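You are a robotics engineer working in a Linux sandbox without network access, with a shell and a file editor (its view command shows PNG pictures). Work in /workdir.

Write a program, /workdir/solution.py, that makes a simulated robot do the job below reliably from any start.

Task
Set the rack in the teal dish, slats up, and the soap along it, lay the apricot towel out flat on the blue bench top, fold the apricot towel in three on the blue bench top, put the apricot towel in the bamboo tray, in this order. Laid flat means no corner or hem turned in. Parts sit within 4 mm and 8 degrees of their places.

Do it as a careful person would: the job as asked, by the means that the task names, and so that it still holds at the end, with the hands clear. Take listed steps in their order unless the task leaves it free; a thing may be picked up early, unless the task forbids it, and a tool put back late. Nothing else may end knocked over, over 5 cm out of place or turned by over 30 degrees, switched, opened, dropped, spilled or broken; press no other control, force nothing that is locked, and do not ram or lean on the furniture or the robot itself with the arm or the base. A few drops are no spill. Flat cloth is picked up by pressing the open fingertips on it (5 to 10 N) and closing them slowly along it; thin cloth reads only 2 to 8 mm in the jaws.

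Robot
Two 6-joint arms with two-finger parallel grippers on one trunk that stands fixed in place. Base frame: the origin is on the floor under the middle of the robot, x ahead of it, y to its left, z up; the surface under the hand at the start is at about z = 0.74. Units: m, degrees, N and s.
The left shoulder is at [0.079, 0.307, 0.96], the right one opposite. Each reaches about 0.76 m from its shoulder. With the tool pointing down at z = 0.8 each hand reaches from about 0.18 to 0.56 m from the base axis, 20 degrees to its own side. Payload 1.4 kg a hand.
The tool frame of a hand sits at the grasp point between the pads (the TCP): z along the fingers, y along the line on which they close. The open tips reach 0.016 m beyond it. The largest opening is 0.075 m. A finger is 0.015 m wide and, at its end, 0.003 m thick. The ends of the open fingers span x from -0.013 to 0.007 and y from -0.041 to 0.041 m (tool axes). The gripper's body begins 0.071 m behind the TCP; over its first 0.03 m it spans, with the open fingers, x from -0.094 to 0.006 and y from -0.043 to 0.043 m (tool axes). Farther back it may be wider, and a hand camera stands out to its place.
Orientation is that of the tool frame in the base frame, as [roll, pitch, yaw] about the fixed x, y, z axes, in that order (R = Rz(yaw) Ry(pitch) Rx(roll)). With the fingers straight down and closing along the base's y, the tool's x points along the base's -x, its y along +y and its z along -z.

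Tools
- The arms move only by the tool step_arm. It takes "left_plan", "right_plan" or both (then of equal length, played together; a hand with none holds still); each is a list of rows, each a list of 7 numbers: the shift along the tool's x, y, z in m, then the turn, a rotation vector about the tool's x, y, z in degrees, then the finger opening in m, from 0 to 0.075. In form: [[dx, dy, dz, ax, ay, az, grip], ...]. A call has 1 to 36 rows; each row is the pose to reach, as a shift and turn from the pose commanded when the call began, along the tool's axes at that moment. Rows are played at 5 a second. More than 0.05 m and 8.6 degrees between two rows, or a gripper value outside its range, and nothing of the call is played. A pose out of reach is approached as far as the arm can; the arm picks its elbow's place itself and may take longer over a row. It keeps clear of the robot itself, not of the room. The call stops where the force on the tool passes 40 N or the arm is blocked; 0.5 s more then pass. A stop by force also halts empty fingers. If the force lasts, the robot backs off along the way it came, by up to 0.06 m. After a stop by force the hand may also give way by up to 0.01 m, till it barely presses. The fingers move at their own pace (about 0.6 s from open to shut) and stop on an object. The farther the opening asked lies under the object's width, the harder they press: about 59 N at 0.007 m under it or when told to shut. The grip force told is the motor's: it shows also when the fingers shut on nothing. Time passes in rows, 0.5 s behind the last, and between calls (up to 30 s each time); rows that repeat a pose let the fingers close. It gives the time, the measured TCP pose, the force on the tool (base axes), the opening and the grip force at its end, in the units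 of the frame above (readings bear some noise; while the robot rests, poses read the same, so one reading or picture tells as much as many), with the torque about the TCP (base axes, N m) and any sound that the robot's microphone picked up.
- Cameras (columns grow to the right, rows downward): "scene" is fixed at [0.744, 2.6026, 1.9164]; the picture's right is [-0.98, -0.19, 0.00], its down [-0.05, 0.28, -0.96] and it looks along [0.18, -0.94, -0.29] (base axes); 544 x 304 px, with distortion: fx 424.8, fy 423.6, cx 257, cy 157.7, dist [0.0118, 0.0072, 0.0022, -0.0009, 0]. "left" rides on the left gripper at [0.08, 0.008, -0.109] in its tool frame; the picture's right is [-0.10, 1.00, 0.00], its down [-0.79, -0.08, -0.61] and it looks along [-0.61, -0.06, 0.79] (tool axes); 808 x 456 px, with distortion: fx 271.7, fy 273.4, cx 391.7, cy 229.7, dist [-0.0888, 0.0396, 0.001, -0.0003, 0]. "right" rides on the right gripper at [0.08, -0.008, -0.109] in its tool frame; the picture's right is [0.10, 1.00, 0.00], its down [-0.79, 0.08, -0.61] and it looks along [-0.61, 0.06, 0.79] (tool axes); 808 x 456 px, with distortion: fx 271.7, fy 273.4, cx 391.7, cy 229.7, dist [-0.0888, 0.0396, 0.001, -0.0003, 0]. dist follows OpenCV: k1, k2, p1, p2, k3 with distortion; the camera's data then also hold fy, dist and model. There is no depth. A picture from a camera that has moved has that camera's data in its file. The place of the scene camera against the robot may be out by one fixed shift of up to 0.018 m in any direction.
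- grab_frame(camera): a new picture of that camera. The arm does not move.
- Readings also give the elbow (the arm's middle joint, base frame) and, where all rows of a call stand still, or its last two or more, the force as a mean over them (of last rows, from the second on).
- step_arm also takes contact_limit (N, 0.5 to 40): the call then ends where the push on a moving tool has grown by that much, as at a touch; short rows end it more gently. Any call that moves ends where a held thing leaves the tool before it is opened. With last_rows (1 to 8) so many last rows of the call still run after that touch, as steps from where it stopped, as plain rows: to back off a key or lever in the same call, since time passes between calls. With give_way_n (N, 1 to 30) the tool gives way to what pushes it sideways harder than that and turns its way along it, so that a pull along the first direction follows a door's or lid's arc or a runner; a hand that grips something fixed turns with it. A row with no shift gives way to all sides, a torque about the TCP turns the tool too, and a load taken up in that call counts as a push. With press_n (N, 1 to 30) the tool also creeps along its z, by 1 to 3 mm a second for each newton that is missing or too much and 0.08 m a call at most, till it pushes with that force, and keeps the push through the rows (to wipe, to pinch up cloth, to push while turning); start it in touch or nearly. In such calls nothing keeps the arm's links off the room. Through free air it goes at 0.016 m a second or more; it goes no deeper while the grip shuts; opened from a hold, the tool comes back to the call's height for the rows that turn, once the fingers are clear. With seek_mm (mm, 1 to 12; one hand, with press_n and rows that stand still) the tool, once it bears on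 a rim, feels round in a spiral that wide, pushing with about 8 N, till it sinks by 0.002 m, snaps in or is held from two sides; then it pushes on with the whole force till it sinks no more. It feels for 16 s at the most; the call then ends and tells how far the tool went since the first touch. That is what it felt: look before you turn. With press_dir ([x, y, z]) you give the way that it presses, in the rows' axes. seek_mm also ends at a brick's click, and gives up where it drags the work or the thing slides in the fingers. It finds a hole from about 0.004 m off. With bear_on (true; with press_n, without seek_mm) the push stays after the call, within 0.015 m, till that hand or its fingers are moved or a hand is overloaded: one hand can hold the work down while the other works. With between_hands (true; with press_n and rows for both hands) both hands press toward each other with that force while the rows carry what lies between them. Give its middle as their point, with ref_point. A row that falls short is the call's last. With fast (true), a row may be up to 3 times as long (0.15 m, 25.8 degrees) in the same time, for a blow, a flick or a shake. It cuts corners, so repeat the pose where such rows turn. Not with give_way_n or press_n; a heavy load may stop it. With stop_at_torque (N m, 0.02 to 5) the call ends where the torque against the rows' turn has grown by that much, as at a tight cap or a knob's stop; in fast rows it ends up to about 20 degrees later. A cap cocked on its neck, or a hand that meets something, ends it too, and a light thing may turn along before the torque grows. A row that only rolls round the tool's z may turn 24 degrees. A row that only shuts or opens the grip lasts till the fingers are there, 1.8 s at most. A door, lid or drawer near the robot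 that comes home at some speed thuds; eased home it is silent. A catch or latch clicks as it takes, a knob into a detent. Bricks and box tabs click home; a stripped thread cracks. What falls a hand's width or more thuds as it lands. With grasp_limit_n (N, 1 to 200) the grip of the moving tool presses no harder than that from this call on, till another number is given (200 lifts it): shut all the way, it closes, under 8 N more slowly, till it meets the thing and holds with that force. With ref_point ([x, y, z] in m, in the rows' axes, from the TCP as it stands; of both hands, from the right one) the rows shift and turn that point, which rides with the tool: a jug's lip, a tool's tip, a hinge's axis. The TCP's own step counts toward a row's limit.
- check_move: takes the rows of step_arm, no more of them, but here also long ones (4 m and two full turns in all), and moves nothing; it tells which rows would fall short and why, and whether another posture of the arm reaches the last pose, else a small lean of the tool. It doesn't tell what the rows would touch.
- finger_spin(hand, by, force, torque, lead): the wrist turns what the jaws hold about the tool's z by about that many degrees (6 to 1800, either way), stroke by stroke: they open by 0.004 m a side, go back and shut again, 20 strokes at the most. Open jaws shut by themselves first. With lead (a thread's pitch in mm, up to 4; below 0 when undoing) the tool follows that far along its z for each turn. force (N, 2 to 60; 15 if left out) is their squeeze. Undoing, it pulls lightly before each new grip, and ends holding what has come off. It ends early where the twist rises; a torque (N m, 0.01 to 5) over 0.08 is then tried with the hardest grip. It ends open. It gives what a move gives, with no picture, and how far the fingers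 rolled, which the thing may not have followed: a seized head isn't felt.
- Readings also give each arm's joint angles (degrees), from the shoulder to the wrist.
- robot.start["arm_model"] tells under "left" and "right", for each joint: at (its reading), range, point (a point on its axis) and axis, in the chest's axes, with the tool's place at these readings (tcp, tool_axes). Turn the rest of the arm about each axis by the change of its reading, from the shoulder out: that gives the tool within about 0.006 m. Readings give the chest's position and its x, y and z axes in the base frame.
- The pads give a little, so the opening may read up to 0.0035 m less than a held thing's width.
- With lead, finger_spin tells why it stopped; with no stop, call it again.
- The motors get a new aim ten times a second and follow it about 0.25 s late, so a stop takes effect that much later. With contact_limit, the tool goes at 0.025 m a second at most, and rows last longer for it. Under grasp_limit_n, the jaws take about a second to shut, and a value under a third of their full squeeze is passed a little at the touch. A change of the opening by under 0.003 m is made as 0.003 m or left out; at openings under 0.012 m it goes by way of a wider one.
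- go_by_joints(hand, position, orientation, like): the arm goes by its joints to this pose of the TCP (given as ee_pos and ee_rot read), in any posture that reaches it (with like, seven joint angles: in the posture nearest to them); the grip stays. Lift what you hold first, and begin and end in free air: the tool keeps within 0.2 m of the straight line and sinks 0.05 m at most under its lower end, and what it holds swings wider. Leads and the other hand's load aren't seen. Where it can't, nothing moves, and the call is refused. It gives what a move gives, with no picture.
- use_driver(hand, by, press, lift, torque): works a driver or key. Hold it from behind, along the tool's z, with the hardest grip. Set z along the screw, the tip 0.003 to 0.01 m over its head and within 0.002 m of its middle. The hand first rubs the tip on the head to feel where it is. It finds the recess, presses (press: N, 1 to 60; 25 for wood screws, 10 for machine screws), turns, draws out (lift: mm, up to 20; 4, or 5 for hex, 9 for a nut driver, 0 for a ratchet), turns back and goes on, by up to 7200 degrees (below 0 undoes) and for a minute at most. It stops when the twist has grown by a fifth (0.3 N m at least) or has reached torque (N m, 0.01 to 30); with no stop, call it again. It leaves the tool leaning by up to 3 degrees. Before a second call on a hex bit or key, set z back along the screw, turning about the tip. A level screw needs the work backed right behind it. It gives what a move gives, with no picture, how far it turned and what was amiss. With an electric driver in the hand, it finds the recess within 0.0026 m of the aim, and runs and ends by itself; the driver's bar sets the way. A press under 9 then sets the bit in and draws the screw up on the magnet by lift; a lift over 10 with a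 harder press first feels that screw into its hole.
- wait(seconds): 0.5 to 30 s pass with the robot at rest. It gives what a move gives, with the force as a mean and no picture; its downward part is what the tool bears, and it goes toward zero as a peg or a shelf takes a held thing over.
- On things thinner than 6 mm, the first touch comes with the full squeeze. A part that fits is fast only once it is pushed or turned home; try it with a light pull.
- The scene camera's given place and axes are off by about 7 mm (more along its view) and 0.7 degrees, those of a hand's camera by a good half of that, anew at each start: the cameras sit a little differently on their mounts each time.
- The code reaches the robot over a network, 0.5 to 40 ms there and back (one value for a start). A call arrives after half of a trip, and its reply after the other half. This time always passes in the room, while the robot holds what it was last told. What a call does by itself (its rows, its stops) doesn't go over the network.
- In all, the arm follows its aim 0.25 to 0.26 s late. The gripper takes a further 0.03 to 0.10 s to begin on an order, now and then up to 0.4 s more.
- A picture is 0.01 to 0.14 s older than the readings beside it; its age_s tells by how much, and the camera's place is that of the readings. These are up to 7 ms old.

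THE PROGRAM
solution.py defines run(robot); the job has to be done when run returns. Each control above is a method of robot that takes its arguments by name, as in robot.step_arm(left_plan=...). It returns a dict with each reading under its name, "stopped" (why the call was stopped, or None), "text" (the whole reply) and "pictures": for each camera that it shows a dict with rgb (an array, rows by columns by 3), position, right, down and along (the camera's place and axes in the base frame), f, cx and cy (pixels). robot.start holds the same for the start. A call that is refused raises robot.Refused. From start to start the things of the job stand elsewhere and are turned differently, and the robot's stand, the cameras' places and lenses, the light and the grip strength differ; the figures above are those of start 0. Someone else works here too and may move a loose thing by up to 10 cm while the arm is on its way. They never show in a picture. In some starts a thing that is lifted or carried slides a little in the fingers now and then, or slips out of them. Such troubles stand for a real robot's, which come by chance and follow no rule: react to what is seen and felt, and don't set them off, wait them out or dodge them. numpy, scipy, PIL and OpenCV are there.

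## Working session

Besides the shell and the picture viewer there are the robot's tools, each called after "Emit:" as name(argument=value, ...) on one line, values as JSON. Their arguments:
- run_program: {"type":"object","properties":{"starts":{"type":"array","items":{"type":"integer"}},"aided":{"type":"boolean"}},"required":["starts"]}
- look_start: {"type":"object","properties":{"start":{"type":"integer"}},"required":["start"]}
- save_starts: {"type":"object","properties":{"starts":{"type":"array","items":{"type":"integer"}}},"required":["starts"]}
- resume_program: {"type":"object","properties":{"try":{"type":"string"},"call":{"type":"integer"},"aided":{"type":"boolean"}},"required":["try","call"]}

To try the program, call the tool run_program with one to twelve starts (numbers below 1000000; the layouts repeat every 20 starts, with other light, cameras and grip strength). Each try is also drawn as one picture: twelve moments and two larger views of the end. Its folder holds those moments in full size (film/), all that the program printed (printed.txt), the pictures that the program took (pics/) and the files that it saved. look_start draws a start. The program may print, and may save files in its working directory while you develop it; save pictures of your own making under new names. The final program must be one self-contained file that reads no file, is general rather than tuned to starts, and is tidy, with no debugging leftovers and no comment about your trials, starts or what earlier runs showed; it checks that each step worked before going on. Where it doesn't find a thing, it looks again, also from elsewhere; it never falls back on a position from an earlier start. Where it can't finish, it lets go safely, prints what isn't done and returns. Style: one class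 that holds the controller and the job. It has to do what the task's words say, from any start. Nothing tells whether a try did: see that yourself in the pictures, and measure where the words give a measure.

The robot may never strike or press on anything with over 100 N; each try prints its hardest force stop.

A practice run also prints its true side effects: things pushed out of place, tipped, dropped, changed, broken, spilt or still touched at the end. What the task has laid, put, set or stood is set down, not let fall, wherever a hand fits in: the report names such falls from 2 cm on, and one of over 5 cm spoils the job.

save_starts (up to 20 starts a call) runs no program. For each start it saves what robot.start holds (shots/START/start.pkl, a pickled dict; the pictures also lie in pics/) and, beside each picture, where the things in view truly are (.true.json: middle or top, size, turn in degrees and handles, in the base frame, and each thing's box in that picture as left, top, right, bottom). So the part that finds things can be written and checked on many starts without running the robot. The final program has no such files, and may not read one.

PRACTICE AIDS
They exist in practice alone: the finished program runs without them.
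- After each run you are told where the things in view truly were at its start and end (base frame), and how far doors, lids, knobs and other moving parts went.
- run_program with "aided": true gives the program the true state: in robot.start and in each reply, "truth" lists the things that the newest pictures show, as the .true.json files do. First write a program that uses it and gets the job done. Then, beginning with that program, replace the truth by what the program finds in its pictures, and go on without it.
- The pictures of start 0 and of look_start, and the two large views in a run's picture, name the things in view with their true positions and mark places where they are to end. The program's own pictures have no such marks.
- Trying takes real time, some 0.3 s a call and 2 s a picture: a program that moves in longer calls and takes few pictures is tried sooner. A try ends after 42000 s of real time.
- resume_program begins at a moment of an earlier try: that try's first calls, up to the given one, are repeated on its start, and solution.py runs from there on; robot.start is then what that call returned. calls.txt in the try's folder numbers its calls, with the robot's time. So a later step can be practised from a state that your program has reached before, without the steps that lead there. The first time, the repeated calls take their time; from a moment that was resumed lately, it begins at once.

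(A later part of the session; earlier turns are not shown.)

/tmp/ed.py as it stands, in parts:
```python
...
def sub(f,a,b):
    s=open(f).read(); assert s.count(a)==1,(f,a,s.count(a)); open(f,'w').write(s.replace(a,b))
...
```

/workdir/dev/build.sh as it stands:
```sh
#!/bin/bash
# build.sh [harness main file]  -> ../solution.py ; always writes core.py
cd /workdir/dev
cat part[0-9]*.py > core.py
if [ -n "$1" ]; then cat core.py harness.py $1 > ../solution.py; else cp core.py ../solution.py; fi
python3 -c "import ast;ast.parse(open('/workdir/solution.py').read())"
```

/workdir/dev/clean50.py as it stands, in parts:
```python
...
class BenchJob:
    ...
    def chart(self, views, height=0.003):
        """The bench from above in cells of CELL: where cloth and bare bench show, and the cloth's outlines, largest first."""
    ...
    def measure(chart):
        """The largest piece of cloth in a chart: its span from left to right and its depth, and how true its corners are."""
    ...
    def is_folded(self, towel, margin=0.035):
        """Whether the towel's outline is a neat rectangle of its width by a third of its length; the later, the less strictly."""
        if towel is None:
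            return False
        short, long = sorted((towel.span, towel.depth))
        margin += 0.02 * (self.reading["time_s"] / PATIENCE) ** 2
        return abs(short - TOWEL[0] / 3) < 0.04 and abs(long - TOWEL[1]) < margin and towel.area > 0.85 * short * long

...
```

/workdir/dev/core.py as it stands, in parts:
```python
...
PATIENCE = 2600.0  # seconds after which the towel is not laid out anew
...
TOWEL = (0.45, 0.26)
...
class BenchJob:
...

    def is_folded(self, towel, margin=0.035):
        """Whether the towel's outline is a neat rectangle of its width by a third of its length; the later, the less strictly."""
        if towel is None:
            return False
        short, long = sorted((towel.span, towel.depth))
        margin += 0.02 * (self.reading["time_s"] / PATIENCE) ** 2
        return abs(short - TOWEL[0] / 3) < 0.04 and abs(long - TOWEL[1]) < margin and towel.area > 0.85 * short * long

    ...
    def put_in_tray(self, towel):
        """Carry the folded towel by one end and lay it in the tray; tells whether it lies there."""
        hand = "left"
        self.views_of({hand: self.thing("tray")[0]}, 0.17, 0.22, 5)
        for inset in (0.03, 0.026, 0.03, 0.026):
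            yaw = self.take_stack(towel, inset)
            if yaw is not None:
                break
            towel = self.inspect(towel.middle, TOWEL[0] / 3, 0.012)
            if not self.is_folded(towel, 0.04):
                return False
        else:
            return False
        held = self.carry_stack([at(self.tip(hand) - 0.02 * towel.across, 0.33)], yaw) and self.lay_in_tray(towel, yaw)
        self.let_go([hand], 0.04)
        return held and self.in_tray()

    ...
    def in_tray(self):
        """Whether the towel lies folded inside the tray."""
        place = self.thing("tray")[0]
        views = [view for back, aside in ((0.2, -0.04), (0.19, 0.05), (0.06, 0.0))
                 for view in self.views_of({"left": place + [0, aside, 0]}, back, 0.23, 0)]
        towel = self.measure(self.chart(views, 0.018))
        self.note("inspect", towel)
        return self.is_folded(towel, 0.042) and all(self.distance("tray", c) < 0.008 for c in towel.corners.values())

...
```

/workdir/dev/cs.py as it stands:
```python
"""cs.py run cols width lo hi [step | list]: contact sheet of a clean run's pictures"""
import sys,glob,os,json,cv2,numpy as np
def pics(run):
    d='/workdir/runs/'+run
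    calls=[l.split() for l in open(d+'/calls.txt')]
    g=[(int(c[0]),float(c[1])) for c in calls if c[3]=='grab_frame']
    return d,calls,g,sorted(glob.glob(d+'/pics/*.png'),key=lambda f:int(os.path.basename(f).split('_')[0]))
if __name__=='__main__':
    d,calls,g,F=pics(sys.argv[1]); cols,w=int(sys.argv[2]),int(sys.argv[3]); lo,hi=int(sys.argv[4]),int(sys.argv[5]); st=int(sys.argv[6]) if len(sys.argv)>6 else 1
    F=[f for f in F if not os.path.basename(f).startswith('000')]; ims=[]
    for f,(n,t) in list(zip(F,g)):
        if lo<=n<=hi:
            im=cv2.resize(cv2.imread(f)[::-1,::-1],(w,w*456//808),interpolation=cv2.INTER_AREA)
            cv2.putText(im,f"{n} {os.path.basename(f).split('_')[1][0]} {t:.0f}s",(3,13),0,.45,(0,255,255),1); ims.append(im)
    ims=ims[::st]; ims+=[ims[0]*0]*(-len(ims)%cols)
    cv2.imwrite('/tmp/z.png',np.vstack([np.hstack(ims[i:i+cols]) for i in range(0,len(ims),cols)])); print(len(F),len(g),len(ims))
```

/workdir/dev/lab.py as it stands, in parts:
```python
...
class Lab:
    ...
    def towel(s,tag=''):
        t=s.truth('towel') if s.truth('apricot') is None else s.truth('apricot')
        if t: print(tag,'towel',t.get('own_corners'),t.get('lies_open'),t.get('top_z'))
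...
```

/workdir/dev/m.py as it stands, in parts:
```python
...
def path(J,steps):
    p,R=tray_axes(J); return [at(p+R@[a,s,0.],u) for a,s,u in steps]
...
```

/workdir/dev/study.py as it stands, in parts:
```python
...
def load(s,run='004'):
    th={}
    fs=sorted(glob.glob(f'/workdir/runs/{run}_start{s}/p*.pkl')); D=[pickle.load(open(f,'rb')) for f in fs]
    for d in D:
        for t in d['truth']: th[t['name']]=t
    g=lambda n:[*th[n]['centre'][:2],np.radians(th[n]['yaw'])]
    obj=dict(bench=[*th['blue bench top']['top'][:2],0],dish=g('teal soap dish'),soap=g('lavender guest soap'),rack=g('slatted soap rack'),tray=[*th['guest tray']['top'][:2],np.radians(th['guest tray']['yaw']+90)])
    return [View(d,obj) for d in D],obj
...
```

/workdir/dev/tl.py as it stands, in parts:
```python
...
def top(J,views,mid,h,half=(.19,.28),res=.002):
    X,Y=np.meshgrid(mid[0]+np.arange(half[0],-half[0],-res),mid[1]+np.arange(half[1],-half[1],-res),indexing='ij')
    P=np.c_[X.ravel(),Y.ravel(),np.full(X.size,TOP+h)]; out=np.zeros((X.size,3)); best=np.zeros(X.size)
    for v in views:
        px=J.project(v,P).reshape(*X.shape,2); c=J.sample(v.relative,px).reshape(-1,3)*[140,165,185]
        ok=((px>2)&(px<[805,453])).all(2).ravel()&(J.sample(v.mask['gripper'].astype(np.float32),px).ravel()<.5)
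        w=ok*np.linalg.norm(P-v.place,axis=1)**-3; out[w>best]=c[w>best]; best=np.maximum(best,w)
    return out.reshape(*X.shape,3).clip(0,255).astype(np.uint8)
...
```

```bash
cd /workdir/dev; cat part6_spread.py
```

```text
    # ------------------------------------------------------------------ laying the towel out

    def free_spot(self, size, yaw, wish):
        """The middle of a rectangle on the bench, as little beyond and beside a wished place as the things around allow."""
        grid = np.array([[x, y, 0.0] for x in np.linspace(-0.5, 0.5, 10) for y in np.linspace(-0.5, 0.5, 16)]) * [*size, 0]
        shifts = np.array([[x, y, 0.0] for x in np.arange(0.0, 0.2, 0.005) for y in np.arange(-0.16, 0.165, 0.01)])
        points = at(wish, 0.0) + shifts[:, None] + grid @ rot(2, yaw).T
        gaps = {name: self.distance(name, points).min(1) for name in STANDING}
        lack = sum(weight * np.maximum(0.0, margin - gaps[name]) for name, margin, weight in
                   (("dish", 0.027, 12), ("tray", 0.018, 12), ("basket", 0.018, 12), ("basket", 0.045, 0.9)))
        return at(wish, 0.0) + shifts[(lack + shifts[:, 0] + 0.5 * np.abs(shifts[:, 1])).argmin()]

    def site(self):
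        """The middle of the towel's near edge when it lies flat, with the end away from the dish in reach of both hands."""
        x, y, _ = self.thing("dish")[0]
        aside = (0.06 + 0.5 * max(0.0, x - 0.37)) * (1 if y > -0.07 else -1)
        return self.free_spot(TOWEL[::-1], 0.0, (0.44 + TOWEL[1] / 2, aside)) - [TOWEL[1] / 2, 0, 0]

    @staticmethod
    def farthest(site, half, reach):
        """How far beyond the site both hands get, that far to its sides, with a reach from their shoulders."""
        return SHOULDER["left"][0] + np.sqrt(reach ** 2 - (SHOULDER["left"][1] - half + abs(site[1])) ** 2) - site[0]

    def turn_line(self, ends, attitudes):
        """Lead both hands to new points, turning the towel between them as a line that grows no longer than at its ends."""
        (a0, b0), (a1, b1) = [self.tip(hand) for hand in HANDS], [ends[hand] for hand in HANDS]
        d0, d1 = a0 - b0, a1 - b1
        paths = {hand: [] for hand in HANDS}
        for t in np.arange(1, 9) / 8:
            angle = np.arctan2(d0[2], d0[1]) * (1 - t) + np.arctan2(d1[2], d1[1]) * t
            length = np.hypot(*d0[1:]) * (1 - t) + np.hypot(*d1[1:]) * t
            span = np.array([d0[0] * (1 - t) + d1[0] * t, length * np.cos(angle), length * np.sin(angle)]) * (1 - 0.2 * t * (1 - t))
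            for hand in HANDS:
                paths[hand].append((a0 + b0) / 2 * (1 - t) + (a1 + b1) / 2 * t + SIDE[hand] * span / 2)
        return self.sweep(paths, attitudes)

    def apart(self):
        return np.linalg.norm(self.tip("left") - self.tip("right"))

    def lead_edge(self, middles, attitudes, speed, half, skew=0.0):
        """Lead the middle of the level edge between the hands along points; tells whether both hold on."""
        if self.both_hold():
            self.sweep({hand: [middle + half * SIDE[hand] * rot(2, skew)[:, 1] for middle in middles] for hand in HANDS}, attitudes, speed)
        return self.both_hold()

    def hand_over(self, hand):
        """With both hands on the hanging towel, bring them level and let go with the other one."""
        site, half = self.site(), 0.45 * self.apart()
        self.turn_line({h: at(site + [0.1, half * SIDE[h], 0], 0.3) for h in HANDS}, {h: (40, SIDEWAYS[h], 0) for h in HANDS})
        if self.has_cloth(hand):
            self.let_go([OTHER[hand]])

    def make_room(self, hand):
        """Take a free hand out of the middle of the bench."""
        if self.tip(hand)[1] * SIDE[hand] < 0.17:
            self.rise([hand], 0.13)
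            self.move(hand, *self.air_pose(hand, at((0.42, 0.24 * SIDE[hand]), 0.22), 40), OPEN)

    def hang(self, hand, lean=0.0):
        """Let the towel hang from a hand alone, clear of the bench; tells whether it does."""
        tip, top = self.tip(hand), at(HANG[hand], HANG_HEIGHT - 0.0005 * abs(lean))
        ahead, height = max(self.site()[0] + 0.08, top[0]), tip[2] - TOP
        path = [top]
        if height < 0.4:
            self.make_room(OTHER[hand])
            path = [at(tip, max(0.1, height)), at((ahead, 0.7 * tip[1]), max(0.33, height)), at((ahead, 0.3 * tip[1]), 0.55), top]
        if lean or np.linalg.norm(tip - top) > 0.04:
            self.sweep({hand: path}, {hand: (60, SIDEWAYS[hand], lean)}, 0.16)
        return self.has_cloth(hand) and np.linalg.norm(self.tip(hand) - top) < 0.05

    def set_down(self, hand):
        """Lay what a hand has of the towel loosely on the bench, and let go."""
        self.make_room(OTHER[hand])
        site = self.site() + [0.0, 0.05 * SIDE[hand], 0.0]
        height = max(0.1, self.tip(hand)[2] - TOP)
        steps = ((0.08, height), (0.08, min(height, 0.3)), (0.14, 0.06))
        self.sweep({hand: [at(self.tip(hand), height), *(at(site + [ahead, 0, 0], up) for ahead, up in steps)]}, {hand: (0, 0, 0)})
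        self.let_go([hand])

    def lay_flap(self):
        """With the towel held by two opposite corners, lay it down so that its free corners trail toward the robot."""
        site, half = self.site(), min(self.apart(), 0.48) / 2
        far = min(0.22, self.farthest(site, half, 0.72))
        attitudes = {hand: (55, SIDEWAYS[hand], 0) for hand in HANDS}
        self.turn_line({hand: at(site + [0, half * SIDE[hand], 0], 0.33) for hand in HANDS}, attitudes)
        self.note("spread")
        return self.lead_edge([at(site + [ahead, 0, 0], up) for ahead, up in ((0.005, 0.245), (0.055, 0.18), (far, 0.065))], attitudes, 0.12, half)

    def corner_pose(self, hand, corner, hem=None, deeper=0.0):
        """The TCP pose for pinching a corner that lies on the bench: across its diagonal, or across the hem with that heading."""
        place, inward, _ = corner
        if hem is None:
            return self.pinch_pose(hand, place + (0.034 + deeper) * rot(2, inward)[:, 0], inward + 90 + 12 * SIDE[hand])
        sense = np.sign(wrap(hem - inward, 180))
        tip = place + (0.017 + deeper) * rot(2, inward - 45 * sense)[:, 0] + 0.02 * rot(2, inward + 45 * sense)[:, 0]
        return self.pinch_pose(hand, tip, inward - 22 * sense)

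    def hover(self, hand, place, axes):
        """Go over a TCP pose at the bench, with the fingers out of the camera's way, and look: the chart."""
        above = place + [0, 0, 0.055] - 0.025 * unit(axes[:, 0] * [-1, -1, 0])
        self.rise([hand], 0.08)
        self.follow({hand: [(above + [0, 0, 0.04], axes, OPEN), (above, axes, OPEN)]}, hold=1)
        return self.chart([self.look(hand)])

    def corners_near(self, hand, point):
        """The corners that lie flat around a point and point toward the robot."""
        corners = self.corners_in(self.chart(self.views_of({hand: point})))
        self.note("corners", corners)
        return [corner for corner in corners if abs(corner[1]) < 100]

    def take_corner(self, hand, corners, near, within, hem=None):
        """Pinch up the plainest of the corners that lie within some distance of a point; tells whether the hand has it."""
        corners = [c for c in corners if np.linalg.norm(c[0] - near) < within and self.corner_pose(hand, c, hem)]
        corner = min(corners, key=lambda c: np.linalg.norm(c[0] - near) - 2 * c[2], default=None)
        for attempt in range(4 if corner else 0):
            again = self.same_corner(self.corners_in(self.hover(hand, *self.corner_pose(hand, corner, hem)), 0.2), corner, 0.035)
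            self.note("again", [again] if again else [])
            if again and self.corner_pose(hand, again, hem):
                corner = again
            elif attempt or hem is None:
                return False
            pose = self.corner_pose(hand, corner, hem, 0.0035 * attempt)
            if pose and self.pinch(hand, *pose, 0.05 if hem is None else 0.046) and self.width(hand) < 0.007:
                self.hold[hand], self.clamp[hand] = "flat", rot(2, -corner[1]) @ pose[1]
                return True
            self.let_go([hand])
        return False

    def take_near_corner(self, hand, towel):
        """Pinch up the towel's near corner on a hand's side, if it lies flat."""
        near = towel.corners[-1, SIDE[hand]]
        return self.take_corner(hand, self.corners_near(hand, near), near, 0.07)

    def draw_nearer(self, hand, point):
        """Rake cloth that lies too far out for a pinch toward the robot, with shut fingertips."""
        back = unit((SHOULDER[hand] - point) * [1, 1, 0])
        self.rise([hand], 0.12)
        self.follow({hand: [(*self.air_pose(hand, at(point, height), 0, SIDEWAYS[hand]), 0.0) for height in (0.12, 0.04)]})
        axes = self.pose(hand)[1]
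        rows = [[float(v) for v in (*(axes.T @ back * length), 0, 0, 0, 0)] for length in np.r_[[0.0] * 12, np.arange(1, 9) * 0.011]]
        self.step(**{hand + "_plan": rows}, press_n=5, press_dir=[float(v) for v in -axes[2]])
        self.move(hand, self.pose(hand)[0] + [0, 0, 0.1], opening=OPEN)

    def take_anywhere(self, towel):
        """Pinch the towel up wherever a hand gets at it."""
        depth = cv2.distanceTransform(towel.chart.cloth, cv2.DIST_L2, 3) * CELL
        cells = np.argwhere(depth[::5, ::5] > min(0.022, 0.7 * depth.max())) * 5
        points = np.c_[towel.chart.origin + cells * CELL, np.full(len(cells), TOP)]
        outline = towel.chart.outlines[0].astype(np.float32)
        points = [p for p in points if cv2.pointPolygonTest(outline, (p[0], p[1]), False) > 0 and self.distance("dish", p) > 0.045
                  and min(abs(self.distance(name, p)) for name in ("tray", "basket")) > 0.035]
        options = sorted(((np.linalg.norm((p - SHOULDER[hand])[:2]), hand, p) for p in points for hand in HANDS), key=lambda o: o[0])
        if not options:
            raise RuntimeError("the towel lies where no hand gets at it")
        poses = [(hand, self.pinch_pose(hand, point)) for _, hand, point in options[:72:6]]
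        poses = [(hand, pose) for hand, pose in poses if pose]
        if not poses:
            self.draw_nearer(*options[0][1:])
        for hand, pose in poses[::3]:
            self.make_room(OTHER[hand])
            self.hover(hand, pose[0] + [0, 0, 0.03], pose[1])
            if self.pinch(hand, *pose, 0.055, pile=0.035):
                self.hold[hand] = "anywhere"
                return
            self.let_go([hand])

    def take_hold(self, towel, relaid):
        """Pinch up both near corners of a towel that lies nearly flat, else one corner, else any part of it.

        relaid: how often it was just laid by its near corners. If that doesn't help, one of them is only a crease.
        """
        share = towel.area / np.prod(TOWEL)
        if share > 0.8 and abs(towel.span - TOWEL[0]) < 0.04 and relaid < (3 if share > 0.9 else 1):
            for hand in HANDS:
                self.take_near_corner(hand, towel)
        corners = [c for c in self.corners_in(towel.chart) if abs(c[1]) < 100]
        for corner in sorted(corners, key=lambda c: c[0][0] - 3 * c[2])[:2]:
            hand = "left" if corner[0][1] > 0 else "right"
            if not any(self.hold.values()):
                self.make_room(OTHER[hand])
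                self.take_corner(hand, [corner], corner[0], 0.01)
        if not any(self.hold.values()):
            self.take_anywhere(towel)

    def edge_attitude(self, hand, tip, skew=0.0):
        """How a hand at a point is turned so as not to twist its corner, while the edge between the hands is that far askew."""
        if self.hold[hand] == "hanging":
            return 50, SIDEWAYS[hand], 0
        axes = rot(2, skew - 45 * SIDE[hand]) @ self.clamp[hand]
        tilt, roll, lean = self.attitude(hand, tip - axes @ TIP, axes)
        return max(tilt, 0.0), np.clip(roll, -86, 86), 0.6 * lean

    def lay_down(self):
        """Let the towel hang by both corners of a long edge, lay it down and let go.

        By corners that were pinched up flat, it is drawn toward the robot and comes to lie flat;
        its free edge grazes the bench first, so that it trails and doesn't curl under.
        Else it is drawn away, so that its free corners lie flat within reach.
        """
        site, half = self.site(), TOWEL[0] / 2 - 0.03
        ends = {hand: at(site + [0.13, half * SIDE[hand], 0], 0.34) for hand in HANDS}
        attitudes = {hand: self.edge_attitude(hand, ends[hand]) for hand in HANDS}
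        self.turn_line(ends, attitudes)
        self.note("curtain")
        if "hanging" in self.hold.values():
            steps = (0.0, 0.31), (0.0, 0.27), (0.03, 0.21), (0.12, 0.11), (min(0.23, self.farthest(site, half, 0.71)), 0.055)
        else:
            far = min(0.37, self.farthest(site, half, 0.77))
            steps = (far, 0.28), (far, 0.25), (0.65 * far, 0.18), (0.085, 0.06), (0.05, 0.035), (0.025, 0.028), (0.025, 0.012)
        middles = [at(site + [ahead, 0, 0], up) for ahead, up in steps]
        if self.lead_edge(middles[:1], attitudes, 0.13, half) and self.lead_edge(middles[1:], attitudes, 0.11, half):
            self.note("laid")
            self.let_go(HANDS, 0.05)

    def both_hold(self):
        return all(self.has_cloth(hand) for hand in HANDS)

    def find_second_corner(self, holder, misses):
        """One step from a hold with one hand toward both corners of a long edge; tells whether it got on."""
        taker = OTHER[holder]
        if not (self.hang(holder, (0, 30, -30)[misses % 3] * SIDE[holder]) and self.take_lowest(taker)):
            return False
        self.note("taken", round(self.apart(), 3))
        if self.hold[holder] == "anywhere" or self.apart() < 0.42:
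            self.hand_over(taker)
            return True
        if not self.lay_flap():
            return False
        self.let_go([taker])
        self.note("flap")
        site = self.site()
        places = {hand: site + [0.06, 0.125 * SIDE[hand], 0] for hand in HANDS}
        corners = self.corners_near(taker, places[taker] - [0.02, 0, 0])
        if not self.take_corner(taker, corners, places[taker], 0.1):
            if misses or self.hold[holder] == "hanging":
                self.let_go([holder])
            return False
        if self.hold[holder] == "hanging" and not any(np.linalg.norm(c[0] - places[holder]) < 0.1 for c in corners):
            # The other flap is rolled up; it unrolls when the towel hangs from the new corner alone.
            self.let_go([holder])
            return True
        # The other flap may lie over the edge between the hands: it falls off when that edge is steep.
        low = at((site[0] + 0.1, self.tip(taker)[1]), 0.07)
        ends = {taker: low, holder: low + [0.02, 0.14 * SIDE[holder], 0.35]}
        self.turn_line(ends, {hand: self.edge_attitude(hand, ends[hand]) for hand in HANDS})
        self.note("steep")
        return True

    def find_towel(self):
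        """Measure the towel where it is laid out; look over the whole bench if it isn't there."""
        towel = self.inspect(self.site() + [TOWEL[1] / 2, 0, 0], TOWEL[1])
        if towel is None or towel.area < 0.012:
            towel = self.measure(self.chart(list(self.lookouts("right"))))
        if towel is None:
            raise RuntimeError("the towel is not to be seen")
        return towel

    def curl(self, towel):
        """By how much a part of the towel's far edge stands up, as inspect's views from behind and from the sides differ on it."""
        charts = [self.chart([view]) for view in towel.chart.views]
        gains = []
        for aside in (-0.19, -0.12, -0.04, 0.04, 0.12, 0.19):
            mark = towel.middle + aside * towel.across + TOWEL[1] / 2 * towel.ahead
            ends = [self.edge_near(chart, mark, towel.ahead) for chart in charts]
            pairs = [(a - b) @ towel.ahead for a, b in zip(ends[:2], ends[2:]) if a is not None and b is not None]
            gains += [np.mean(pairs)] if pairs else []
        return max(gains) - np.median(gains) if gains else 0.0

    def lies_flat(self, towel, share=0.96):
        """Whether that share of the towel shows, with no corner or hem turned in, on the bare bench top."""
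        clear = all(self.distance(name, np.array(list(towel.corners.values()))).min() > -0.003 for name in STANDING)
        return (clear and towel.area > share * np.prod(TOWEL) and towel.diagonal > np.hypot(*TOWEL) - 0.028
                and towel.span > TOWEL[0] - 0.03 and towel.depth > TOWEL[1] - 0.005 and self.curl(towel) < 0.007)

    def spread_out(self):
        """Lay the towel out flat anew, from wherever it is; gives its measures."""
        misses, relaid, share, touched = 0, 0, 0.967, False
        while self.reading["time_s"] < PATIENCE:
            for hand in HANDS:
                if self.hold[hand] and not self.has_cloth(hand):
                    self.let_go([hand])
            holders = [hand for hand in HANDS if self.hold[hand]]
            self.note("round", self.hold)
            if len(holders) == 2:
                self.lay_down()
            elif holders and misses < 4:
                misses = 0 if self.find_second_corner(holders[0], misses) else misses + 1
            elif holders:
                self.set_down(holders[0])
            elif "basket" in self.on_bench:
                self.take_from_basket()
                self.on_bench.discard("basket")
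            else:
                towel = self.find_towel()
                if touched and self.lies_flat(towel, share):
                    return towel
                if self.lies_flat(towel, 0.94):
                    share = max(0.945, share - 0.007)  # the cameras' scale is not known better than this
                self.take_hold(towel, relaid)
                misses, relaid = 0, (relaid + 1) * all(self.hold.values())
            touched = True
        raise RuntimeError("the towel would not lie flat")
```

```bash
cd /workdir/dev; ./build.sh; cp clean50.py ../solution.py; export PYTHONPATH=$PYTHONPATH:.:/tmp
cat > /tmp/f1.py <<'P'
from tl import *
import pickle
def go(run):
    d,calls,g,F=pics(run); T=dict(g); H={a[0]:os.path.basename(f)[:-4].split('_')[1][0] for a,f in zip(g,F[3:])}; out=[]
    for n in sorted(T):
        if n<15: continue
        try:
            if [H.get(n+k) for k in (0,1,3,4)]==list('lrlr'):
                L=[load(run,n+k) for k in (0,1,3,4)]; J=L[-1][0]; V=[l[1] for l in L]; f=J.measure(J.chart(V,.012))
                if f is None or f.area>.06: continue
                kind='B'; im=top(J,V,f.middle,.012,(.125,.175),.00125)
            elif [H.get(n+k) for k in (0,2,4)]==list('lll') and n+6 not in T:
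                L=[load(run,n+k) for k in (0,2,4)]; J=L[-1][0]; V=[l[1] for l in L]
                if V[0].tool[0][1]<.25 or V[0].tool[0][2]<.9: continue
                f=J.measure(J.chart(V,.018))
                if f is None: continue
                kind='T'; im=np.rot90(top(J,V,f.middle,.018,(.175,.125),.00125))
            else: continue
        except Exception as e:
            print(run,n,e); continue
        out.append(dict(run=run,n=n,kind=kind,span=f.span,depth=f.depth,area=f.area,extent=f.extent,outline=f.chart.outlines[0],ok=J.is_folded(f),im=im[:200,:280].copy()))
    return out
if __name__=='__main__':
    runs=[os.path.basename(d) for p in sys.argv[1:] for d in sorted(glob.glob('/workdir/runs/'+p))]
    A=[x for o in Pool(2).imap(go,runs) for x in o]
    pickle.dump(A,open('/tmp/f1.pkl','wb')); print(len(A))
P
time python3 /tmp/f1.py '045_*' '050_*' '052_*' 2>&1 | tail -5; ls ../runs | cut -c1-3 | uniq -c | tail -12
```

```text
98
      1 038
      1 039
      8 040
      8 041
     12 042
     12 044
     12 045
      1 047
      1 048
      1 049
     12 050
     12 052
real	1m9.508s
user	2m12.858s
sys	0m2.065s
```

```bash
cd /workdir/dev; export PYTHONPATH=$PYTHONPATH:.:/tmp
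cat > /tmp/f2.py <<'P'
import pickle,numpy as np,cv2,sys
A=pickle.load(open('/tmp/f1.pkl','rb'))
for kind in 'BT':
    ims=[]
    S=[a for a in A if a['kind']==kind and a['area']<.055]
    for a in S:
        a['fill']=a['area']/a['span']/a['depth']; a['ef']=a['area']/np.prod(a['extent'])
    S.sort(key=lambda a:a['fill'])
    for a in S[:42]:
        im=np.ascontiguousarray(a['im'][...,::-1]); s,l=sorted((a['span'],a['depth']))
        for t,y in ((f"{a['run'][:3]}_{a['run'][-3:]} {a['n']} {'+' if a['ok'] else '-'} f{a['fill']:.3f} e{a['ef']:.2f}",13),(f"{s:.3f} {l:.3f} A{a['area']/.039:.2f}",195)):
            cv2.putText(im,t,(3,y),0,.45,(0,0,0),3); cv2.putText(im,t,(3,y),0,.45,(0,255,255),1)
        ims.append(im)
    ims+=[ims[0]*0]*(-len(ims)%7); cv2.imwrite(f'/tmp/f{kind}.png',np.vstack([np.hstack(ims[i:i+7]) for i in range(0,len(ims),7)]))
P
python3 /tmp/f2.py
```

```text
(no output)
```

View /tmp/fB.png

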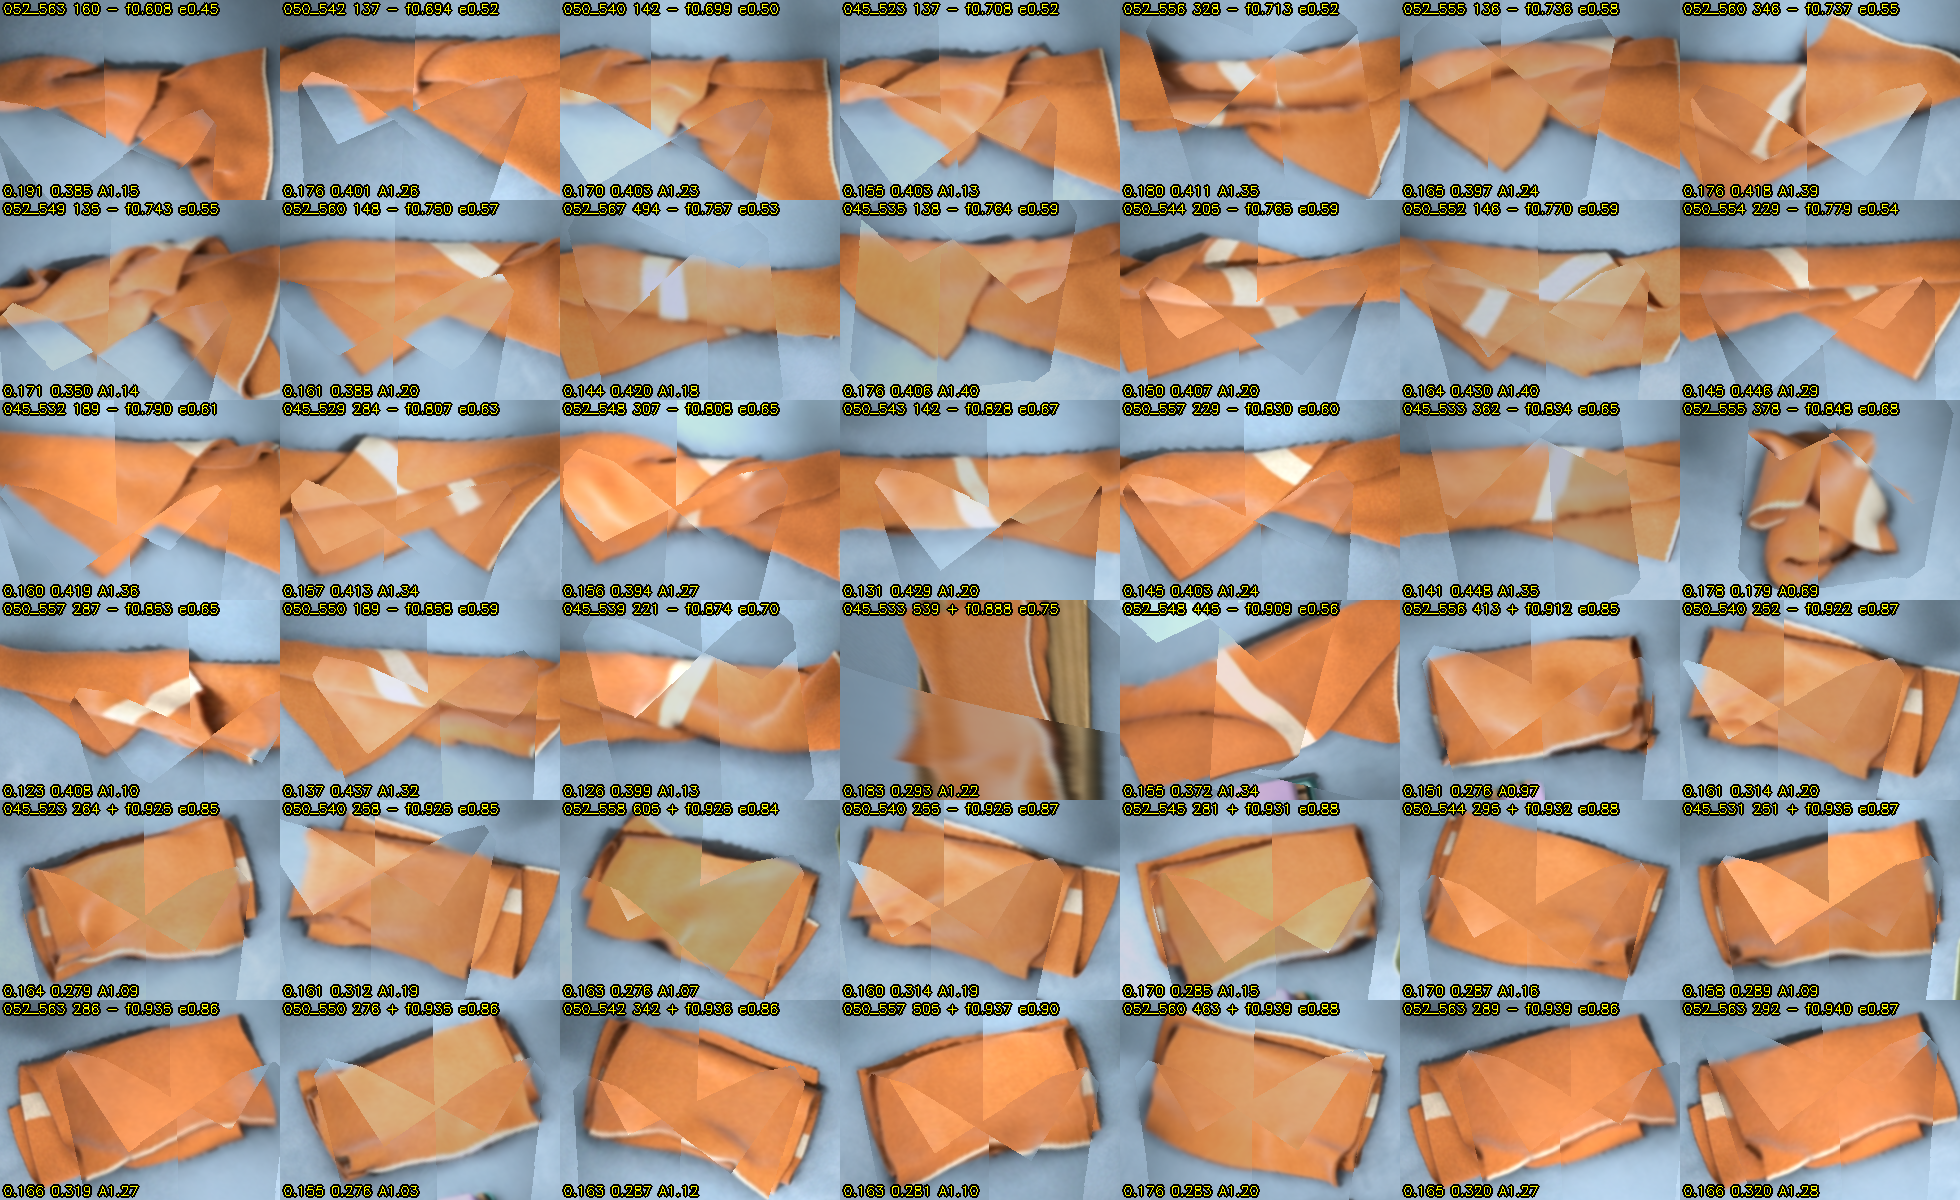

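View /tmp/fT.png

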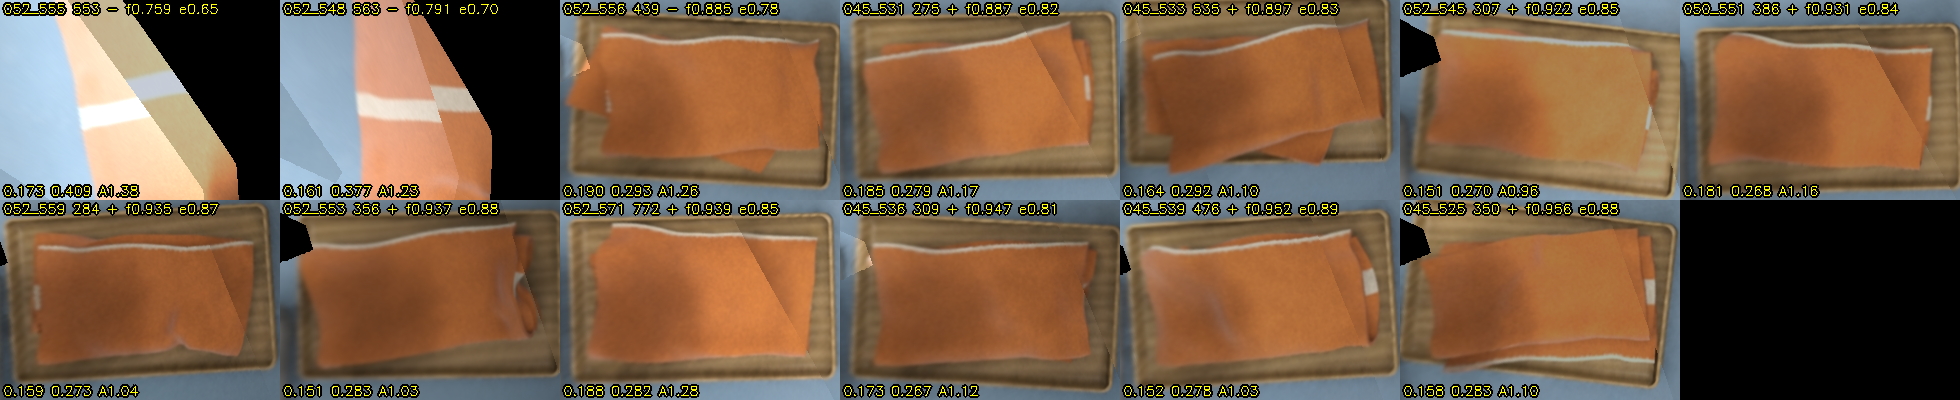

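```bash
cd /workdir/dev; python3 - <<'P'
import pickle,numpy as np,cv2
A=pickle.load(open('/tmp/f1.pkl','rb'))
for kind in 'BT':
    S=[a for a in A if a['kind']==kind and a['ok']]
    for a in sorted(S,key=lambda a:a['area']/a['span']/a['depth']):
        o=a['outline'].astype(np.float32); h=cv2.contourArea(cv2.convexHull(o))
        print(kind,a['run'],a['n'],'fill %.3f ef %.3f hull %.3f A %.2f'%(a['area']/a['span']/a['depth'],a['area']/np.prod(a['extent']),a['area']/h,a['area']/.039),np.round(sorted((a['span'],a['depth'])),3),np.round(sorted(a['extent']),3))
P
```

```text
B 045_start533 539 fill 0.888 ef 0.754 hull 0.865 A 1.22 [0.183 0.293] [0.21  0.301]
B 052_start556 413 fill 0.912 ef 0.852 hull 0.930 A 0.97 [0.151 0.276] [0.155 0.287]
B 045_start523 264 fill 0.925 ef 0.847 hull 0.938 A 1.09 [0.164 0.279] [0.172 0.291]
B 052_start558 605 fill 0.925 ef 0.839 hull 0.920 A 1.07 [0.163 0.276] [0.168 0.296]
B 052_start545 281 fill 0.931 ef 0.881 hull 0.955 A 1.15 [0.17  0.285] [0.175 0.292]
B 050_start544 295 fill 0.932 ef 0.876 hull 0.972 A 1.16 [0.17  0.287] [0.177 0.293]
B 045_start531 251 fill 0.935 ef 0.869 hull 0.956 A 1.09 [0.158 0.289] [0.166 0.296]
B 050_start550 276 fill 0.935 ef 0.862 hull 0.925 A 1.03 [0.155 0.276] [0.162 0.287]
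B 050_start542 342 fill 0.936 ef 0.856 hull 0.926 A 1.12 [0.163 0.287] [0.175 0.293]
B 050_start557 505 fill 0.937 ef 0.896 hull 0.935 A 1.10 [0.163 0.281] [0.168 0.285]
B 052_start560 463 fill 0.939 ef 0.883 hull 0.946 A 1.20 [0.176 0.283] [0.183 0.291]
B 045_start527 293 fill 0.942 ef 0.892 hull 0.954 A 1.11 [0.16  0.288] [0.165 0.294]
B 045_start534 243 fill 0.942 ef 0.893 hull 0.956 A 1.10 [0.163 0.278] [0.169 0.283]
B 050_start541 248 fill 0.944 ef 0.894 hull 0.960 A 1.12 [0.163 0.286] [0.168 0.292]
B 045_start533 507 fill 0.948 ef 0.890 hull 0.961 A 1.18 [0.169 0.287] [0.178 0.292]
B 050_start552 430 fill 0.948 ef 0.910 hull 0.975 A 1.12 [0.167 0.277] [0.171 0.281]
B 052_start563 436 fill 0.950 ef 0.902 hull 0.964 A 1.08 [0.158 0.28 ] [0.164 0.285]
B 050_start546 396 fill 0.951 ef 0.844 hull 0.931 A 1.13 [0.16  0.289] [0.167 0.312]
B 050_start554 308 fill 0.951 ef 0.907 hull 0.965 A 1.10 [0.156 0.289] [0.16  0.295]
B 045_start525 325 fill 0.952 ef 0.911 hull 0.943 A 1.21 [0.175 0.282] [0.179 0.288]
B 045_start536 284 fill 0.955 ef 0.906 hull 0.951 A 1.12 [0.162 0.282] [0.167 0.288]
B 052_start571 746 fill 0.957 ef 0.892 hull 0.960 A 1.12 [0.158 0.289] [0.168 0.292]
B 050_start547 342 fill 0.957 ef 0.905 hull 0.969 A 1.11 [0.155 0.293] [0.159 0.301]
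B 050_start551 360 fill 0.958 ef 0.909 hull 0.952 A 1.05 [0.155 0.277] [0.159 0.285]
B 045_start539 452 fill 0.960 ef 0.903 hull 0.951 A 1.07 [0.154 0.282] [0.159 0.29 ]
B 052_start553 327 fill 0.960 ef 0.894 hull 0.964 A 1.09 [0.155 0.285] [0.162 0.292]
B 052_start549 273 fill 0.961 ef 0.911 hull 0.959 A 1.10 [0.16  0.279] [0.165 0.284]
B 045_start532 283 fill 0.962 ef 0.909 hull 0.973 A 1.08 [0.155 0.282] [0.16 0.29]
B 052_start548 584 fill 0.964 ef 0.914 hull 0.963 A 1.14 [0.165 0.281] [0.17  0.287]
B 045_start529 366 fill 0.965 ef 0.878 hull 0.939 A 1.11 [0.161 0.279] [0.174 0.283]
B 050_start543 222 fill 0.965 ef 0.911 hull 0.969 A 1.11 [0.157 0.286] [0.164 0.29 ]
B 052_start555 574 fill 0.966 ef 0.917 hull 0.958 A 1.09 [0.158 0.28 ] [0.163 0.285]
B 052_start559 259 fill 0.968 ef 0.915 hull 0.959 A 1.10 [0.158 0.28 ] [0.163 0.287]
B 045_start535 351 fill 0.969 ef 0.897 hull 0.949 A 1.10 [0.161 0.274] [0.17  0.281]
B 045_start533 949 fill 0.971 ef 0.893 hull 0.938 A 1.10 [0.155 0.285] [0.165 0.292]
B 045_start526 338 fill 0.971 ef 0.931 hull 0.977 A 1.09 [0.155 0.283] [0.158 0.289]
B 052_start567 611 fill 0.973 ef 0.890 hull 0.951 A 1.08 [0.153 0.282] [0.162 0.29 ]
B 050_start540 419 fill 0.973 ef 0.887 hull 0.945 A 1.10 [0.157 0.28 ] [0.169 0.286]
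T 045_start531 275 fill 0.887 ef 0.820 hull 0.889 A 1.17 [0.185 0.279] [0.192 0.289]
T 045_start533 535 fill 0.897 ef 0.825 hull 0.898 A 1.10 [0.164 0.292] [0.173 0.302]
T 052_start545 307 fill 0.922 ef 0.847 hull 0.889 A 0.96 [0.151 0.27 ] [0.156 0.284]
T 050_start551 386 fill 0.931 ef 0.840 hull 0.918 A 1.16 [0.181 0.268] [0.195 0.276]
T 052_start559 284 fill 0.935 ef 0.870 hull 0.939 A 1.04 [0.159 0.273] [0.166 0.28 ]
T 052_start553 356 fill 0.937 ef 0.880 hull 0.928 A 1.03 [0.151 0.283] [0.155 0.294]
T 052_start571 772 fill 0.939 ef 0.847 hull 0.925 A 1.28 [0.188 0.282] [0.193 0.304]
T 045_start536 309 fill 0.947 ef 0.808 hull 0.901 A 1.12 [0.173 0.267] [0.18  0.299]
T 045_start539 476 fill 0.952 ef 0.892 hull 0.951 A 1.03 [0.152 0.278] [0.156 0.289]
T 045_start525 350 fill 0.956 ef 0.884 hull 0.927 A 1.10 [0.158 0.283] [0.165 0.293]
```

```bash
cd /workdir/dev; export PYTHONPATH=$PYTHONPATH:.:/tmp
python3 - <<'P'
from ed import *
f='part7_fold.py'
sub(f,'''    def is_folded(self, towel, margin=0.035):''','''    def is_folded(self, towel, margin=0.035, fill=0.93):''')
sub(f,'''        margin += 0.02 * (self.reading["time_s"] / PATIENCE) ** 2
        return abs(short - TOWEL[0] / 3) < 0.04 and abs(long - TOWEL[1]) < margin and towel.area > 0.85 * short * long''',
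'''        late = self.reading["time_s"] / PATIENCE
        margin, fill = margin + 0.02 * late ** 2, fill - 0.12 * late ** 3
        return abs(short - TOWEL[0] / 3) < 0.04 and abs(long - TOWEL[1]) < margin and towel.area > fill * short * long''')
sub(f,'self.is_folded(towel, 0.04):','self.is_folded(towel, 0.04, 0.91):')
sub(f,'self.is_folded(towel, 0.042)','self.is_folded(towel, 0.042, 0.9)')
P
./build.sh; cp clean50.py ../solution.py; cat /tmp/s1.py; cat relook.py; cat /tmp/d4b.py; cat /tmp/d6.py; diff <(grep -v '^ *self\.note(' core.py) clean50.py
```

```text
from relook import *
from cs import pics
import os
np.set_printoptions(precision=1,suppress=True)
run=sys.argv[1]; d,calls,g,F=pics(run)
for n,t in g[2:]:
    if not int(sys.argv[2])<=n<=int(sys.argv[3]): continue
    p=pickle.load(open(glob.glob(f'{d}/p{n:03d}_*.pkl')[0],'rb')); J=BenchJob.__new__(BenchJob); J.__dict__.update(p['job'])
    tip=J.tip(p['cam'])
    if np.linalg.norm((tip-J.thing('dish')[0])[:2])>.04 or tip[2]>TOP+.13: continue
    J,v,_=load(run,n); P,A=J.thing('dish'); o=[]
    for name in ('rack','soap'):
        if name=='rack':
            m=J.track(v,'rack',J.place_of('rack'),[12,12,1,1,1,8],v.mask['bench']|v.mask['dish'],margin=24); s=m and m.pose
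        else: s=J.part_seen(v,name)
        o.append(None if not s else '%s %s tw %.1f tilt %.0f'%(name,(s[0]-at(P,SEAT[name]))@A*1e3,wrap(heading(s[1][:,0])-heading(A[:,0]),180),np.degrees(np.arccos(min(1,s[1][2,2])))))
    print(n,t,p['cam'][0],'h %.0f'%((tip[2]-TOP)*1e3),'dir %.0f'%wrap(heading(v.tool[1][:,1])-90-heading(A[:,0])),'dish' in v.seen,*o)
import pickle,glob,sys
sys.path.insert(0,'/workdir/dev')
from core import *
import overlay
np.set_printoptions(precision=1,suppress=True,linewidth=200)
class Fake:
    def grab_frame(s,camera): return {'pictures':{camera:s.d['pic']}}
def load(run,n):
    d=pickle.load(open(glob.glob(f'/workdir/runs/{run}/p{n:03d}_*.pkl')[0],'rb'))
    J=BenchJob.__new__(BenchJob); J.__dict__.update(d['job']); J.robot=Fake(); J.robot.d=d
    if len(J.state)<SLOTS:
        J.state=np.r_[J.state,0,0,0]; J.covariance=block_diag(J.covariance,np.diag([300.,300,90])**2); J.on_bench.add('basket')
    v=J.look(d['cam']); return J,v,d['truth']
def zoom(J,v,centre,items,half=110,K=4):
    u,w=J.project(v,centre)[0]; M=np.array([[K,0,-K*(u-half)+(K-1)/2],[0,K,-K*(w-half)+(K-1)/2]])
    im=cv2.warpAffine(v.picture['rgb'],M,(2*half*K,2*half*K),flags=cv2.INTER_CUBIC)
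    P=lambda pts:J.project(v,pts)@M[:,:2].T+M[:,2]
    for name,pose,rays in items:
        if pose is not None:
            h=cv2.convexHull((P(SHAPE[name]@pose[1].T+pose[0])*16).astype(np.int32)); cv2.polylines(im,[h],True,(255,255,0),1,cv2.LINE_AA,4)
        if rays is not None and len(rays):
            for p in P(v.place+(rays*v.scale+v.shift)@v.axes.T): cv2.circle(im,tuple(np.clip(p,-999,3000).round().astype(int).tolist()),2,(255,0,0),-1)
    return im[::-1,::-1]
import sys; sys.path.insert(0,'/tmp')
from d1 import *
class E(D):
    quiet=True
    def note(s,*a):
        if not s.quiet: D.note(s,*a)
    def chart(s,v,h=0): return None
    def edge_near(s,c,p,o,on_bench=True): return p+.03*o
    def corners_in(s,c,b=0): return []
    def inspect(s,m,d,h=0):
        try: BenchJob.inspect(s,m,d,h)
        except AttributeError: pass
    @staticmethod
    def measure(c): return None
for s in [int(a) for a in sys.argv[2:]] or range(20):
    J,T=layout(s,E); J.quiet=sys.argv[1]=='q'; site=J.site(); t=flat(site); print('layout',s,site[:2])
    J.steps_done=3; J.inspect(t.middle,.26); J.rows=0
    J.fold(t); print('  sim',J.rows/5,'gap %.3f'%J.worst)
import sys; sys.path.insert(0,'/tmp')
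from dry import *
class E(D):
    def note(s,*a): pass
    def chart(s,v,h=0): return SimpleNamespace(cloth=None)
    def cells(s,*a): return np.zeros(3)
    def edge_near(s,c,p,o,on_bench=True): return p+(0 if on_bench else .02)*o
    def width(s,h): return .008
    def measure(s,c): return None
    def part_seen(s,v,n): return s.place_of(n)
for s in [int(a) for a in sys.argv[1:]] or range(20):
    J,T=layout(s,E); site=J.site(); side=-1 if site[1]>0 else 1
    stack=J.free_spot((TOWEL[0]/3+.02,TOWEL[1]+.02),-15*side,(.56,-.02*side)); a=rot(2,-15*side)
    print('layout',s,stack[:2],J.thing('tray')[0][:2],round(wrap(heading(J.thing('tray')[1][:,0]),180)))
    J.put_in_tray(SimpleNamespace(middle=stack,ahead=a[:,0],across=a[:,1],span=.282,depth=.155)); J.park(HANDS)
943c943
<         """TCP pose that has the held part level, that high over the target; a hand that is nearly there isn't turned round."""
---
>         """TCP pose that has the held part level, that high over the target."""
948c948
<         return max(poses, key=lambda pose: self.slack(hand, *pose) + 25 * (self.stride(self.pose(hand), pose, 0.06, 30) < 1))
---
>         return max(poses, key=lambda pose: self.slack(hand, *pose))
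960c960
<             if self.slack(hand, *goal) < (-8 if spot else 0):
---
>             if self.slack(hand, *goal) < 0 and not spot:
1034c1034
<     def rack_astray(self, view, soap, within=0.0032):
---
>     def rack_astray(self, view, soap):
1042,1044c1042
<         nearer = unit((view.place - place) * [1, 1, 0])  # with its far end hidden, the rack seems a little nearer than it is
<         seeming = np.clip((match.pose[0] - place) @ nearer, 0.0, 0.0013)
<         return not self.sits("rack", (match.pose[0] - seeming * nearer, match.pose[1]), within, 6.5)
---
>         return not self.sits("rack", match.pose, 0.0032, 6.5)
1061,1062c1059
<             spot = self.halfway(self.righted(source, source), self.place_of(name)) if astray else None
<             hand, held = self.pick(name, source, spot or self.place_of(name))
---
>             hand, held = self.pick(name, source, self.place_of(name))
1065,1067c1062,1063
<                 if not spot and self.slack(hand, *self.carry_pose(hand, held, self.place_of(name), 0.02)) <= 0:
<                     spot = self.halfway(self.righted(source, source), self.place_of(name))
<                 self.put(hand, name, held, spot)
---
>                 direct = not astray and self.slack(hand, *self.carry_pose(hand, held, self.place_of(name), 0.02)) > 0
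>                 self.put(hand, name, held, None if direct else self.halfway(self.righted(source, source), self.place_of(name)))
1070c1066
<             astray = astray or bool(name == "soap" and held and self.rack_astray(view, source, 0.0032 + 0.0001 * attempt))
---
>             astray = astray or bool(name == "soap" and held and self.rack_astray(view, source))
1829c1825
<     def is_folded(self, towel, margin=0.035, fill=0.93):
---
>     def is_folded(self, towel, margin=0.035):
1834,1836c1830,1831
<         late = self.reading["time_s"] / PATIENCE
<         margin, fill = margin + 0.02 * late ** 2, fill - 0.12 * late ** 3
<         return abs(short - TOWEL[0] / 3) < 0.04 and abs(long - TOWEL[1]) < margin and towel.area > fill * short * long
---
>         margin += 0.02 * (self.reading["time_s"] / PATIENCE) ** 2
>         return abs(short - TOWEL[0] / 3) < 0.04 and abs(long - TOWEL[1]) < margin and towel.area > 0.85 * short * long
1880c1875
<             if not self.is_folded(towel, 0.04, 0.91):
---
>             if not self.is_folded(towel, 0.04):
1918c1913
<         return self.is_folded(towel, 0.042, 0.9) and all(self.distance("tray", c) < 0.008 for c in towel.corners.values())
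---
>         return self.is_folded(towel, 0.042) and all(self.distance("tray", c) < 0.008 for c in towel.corners.values())
```

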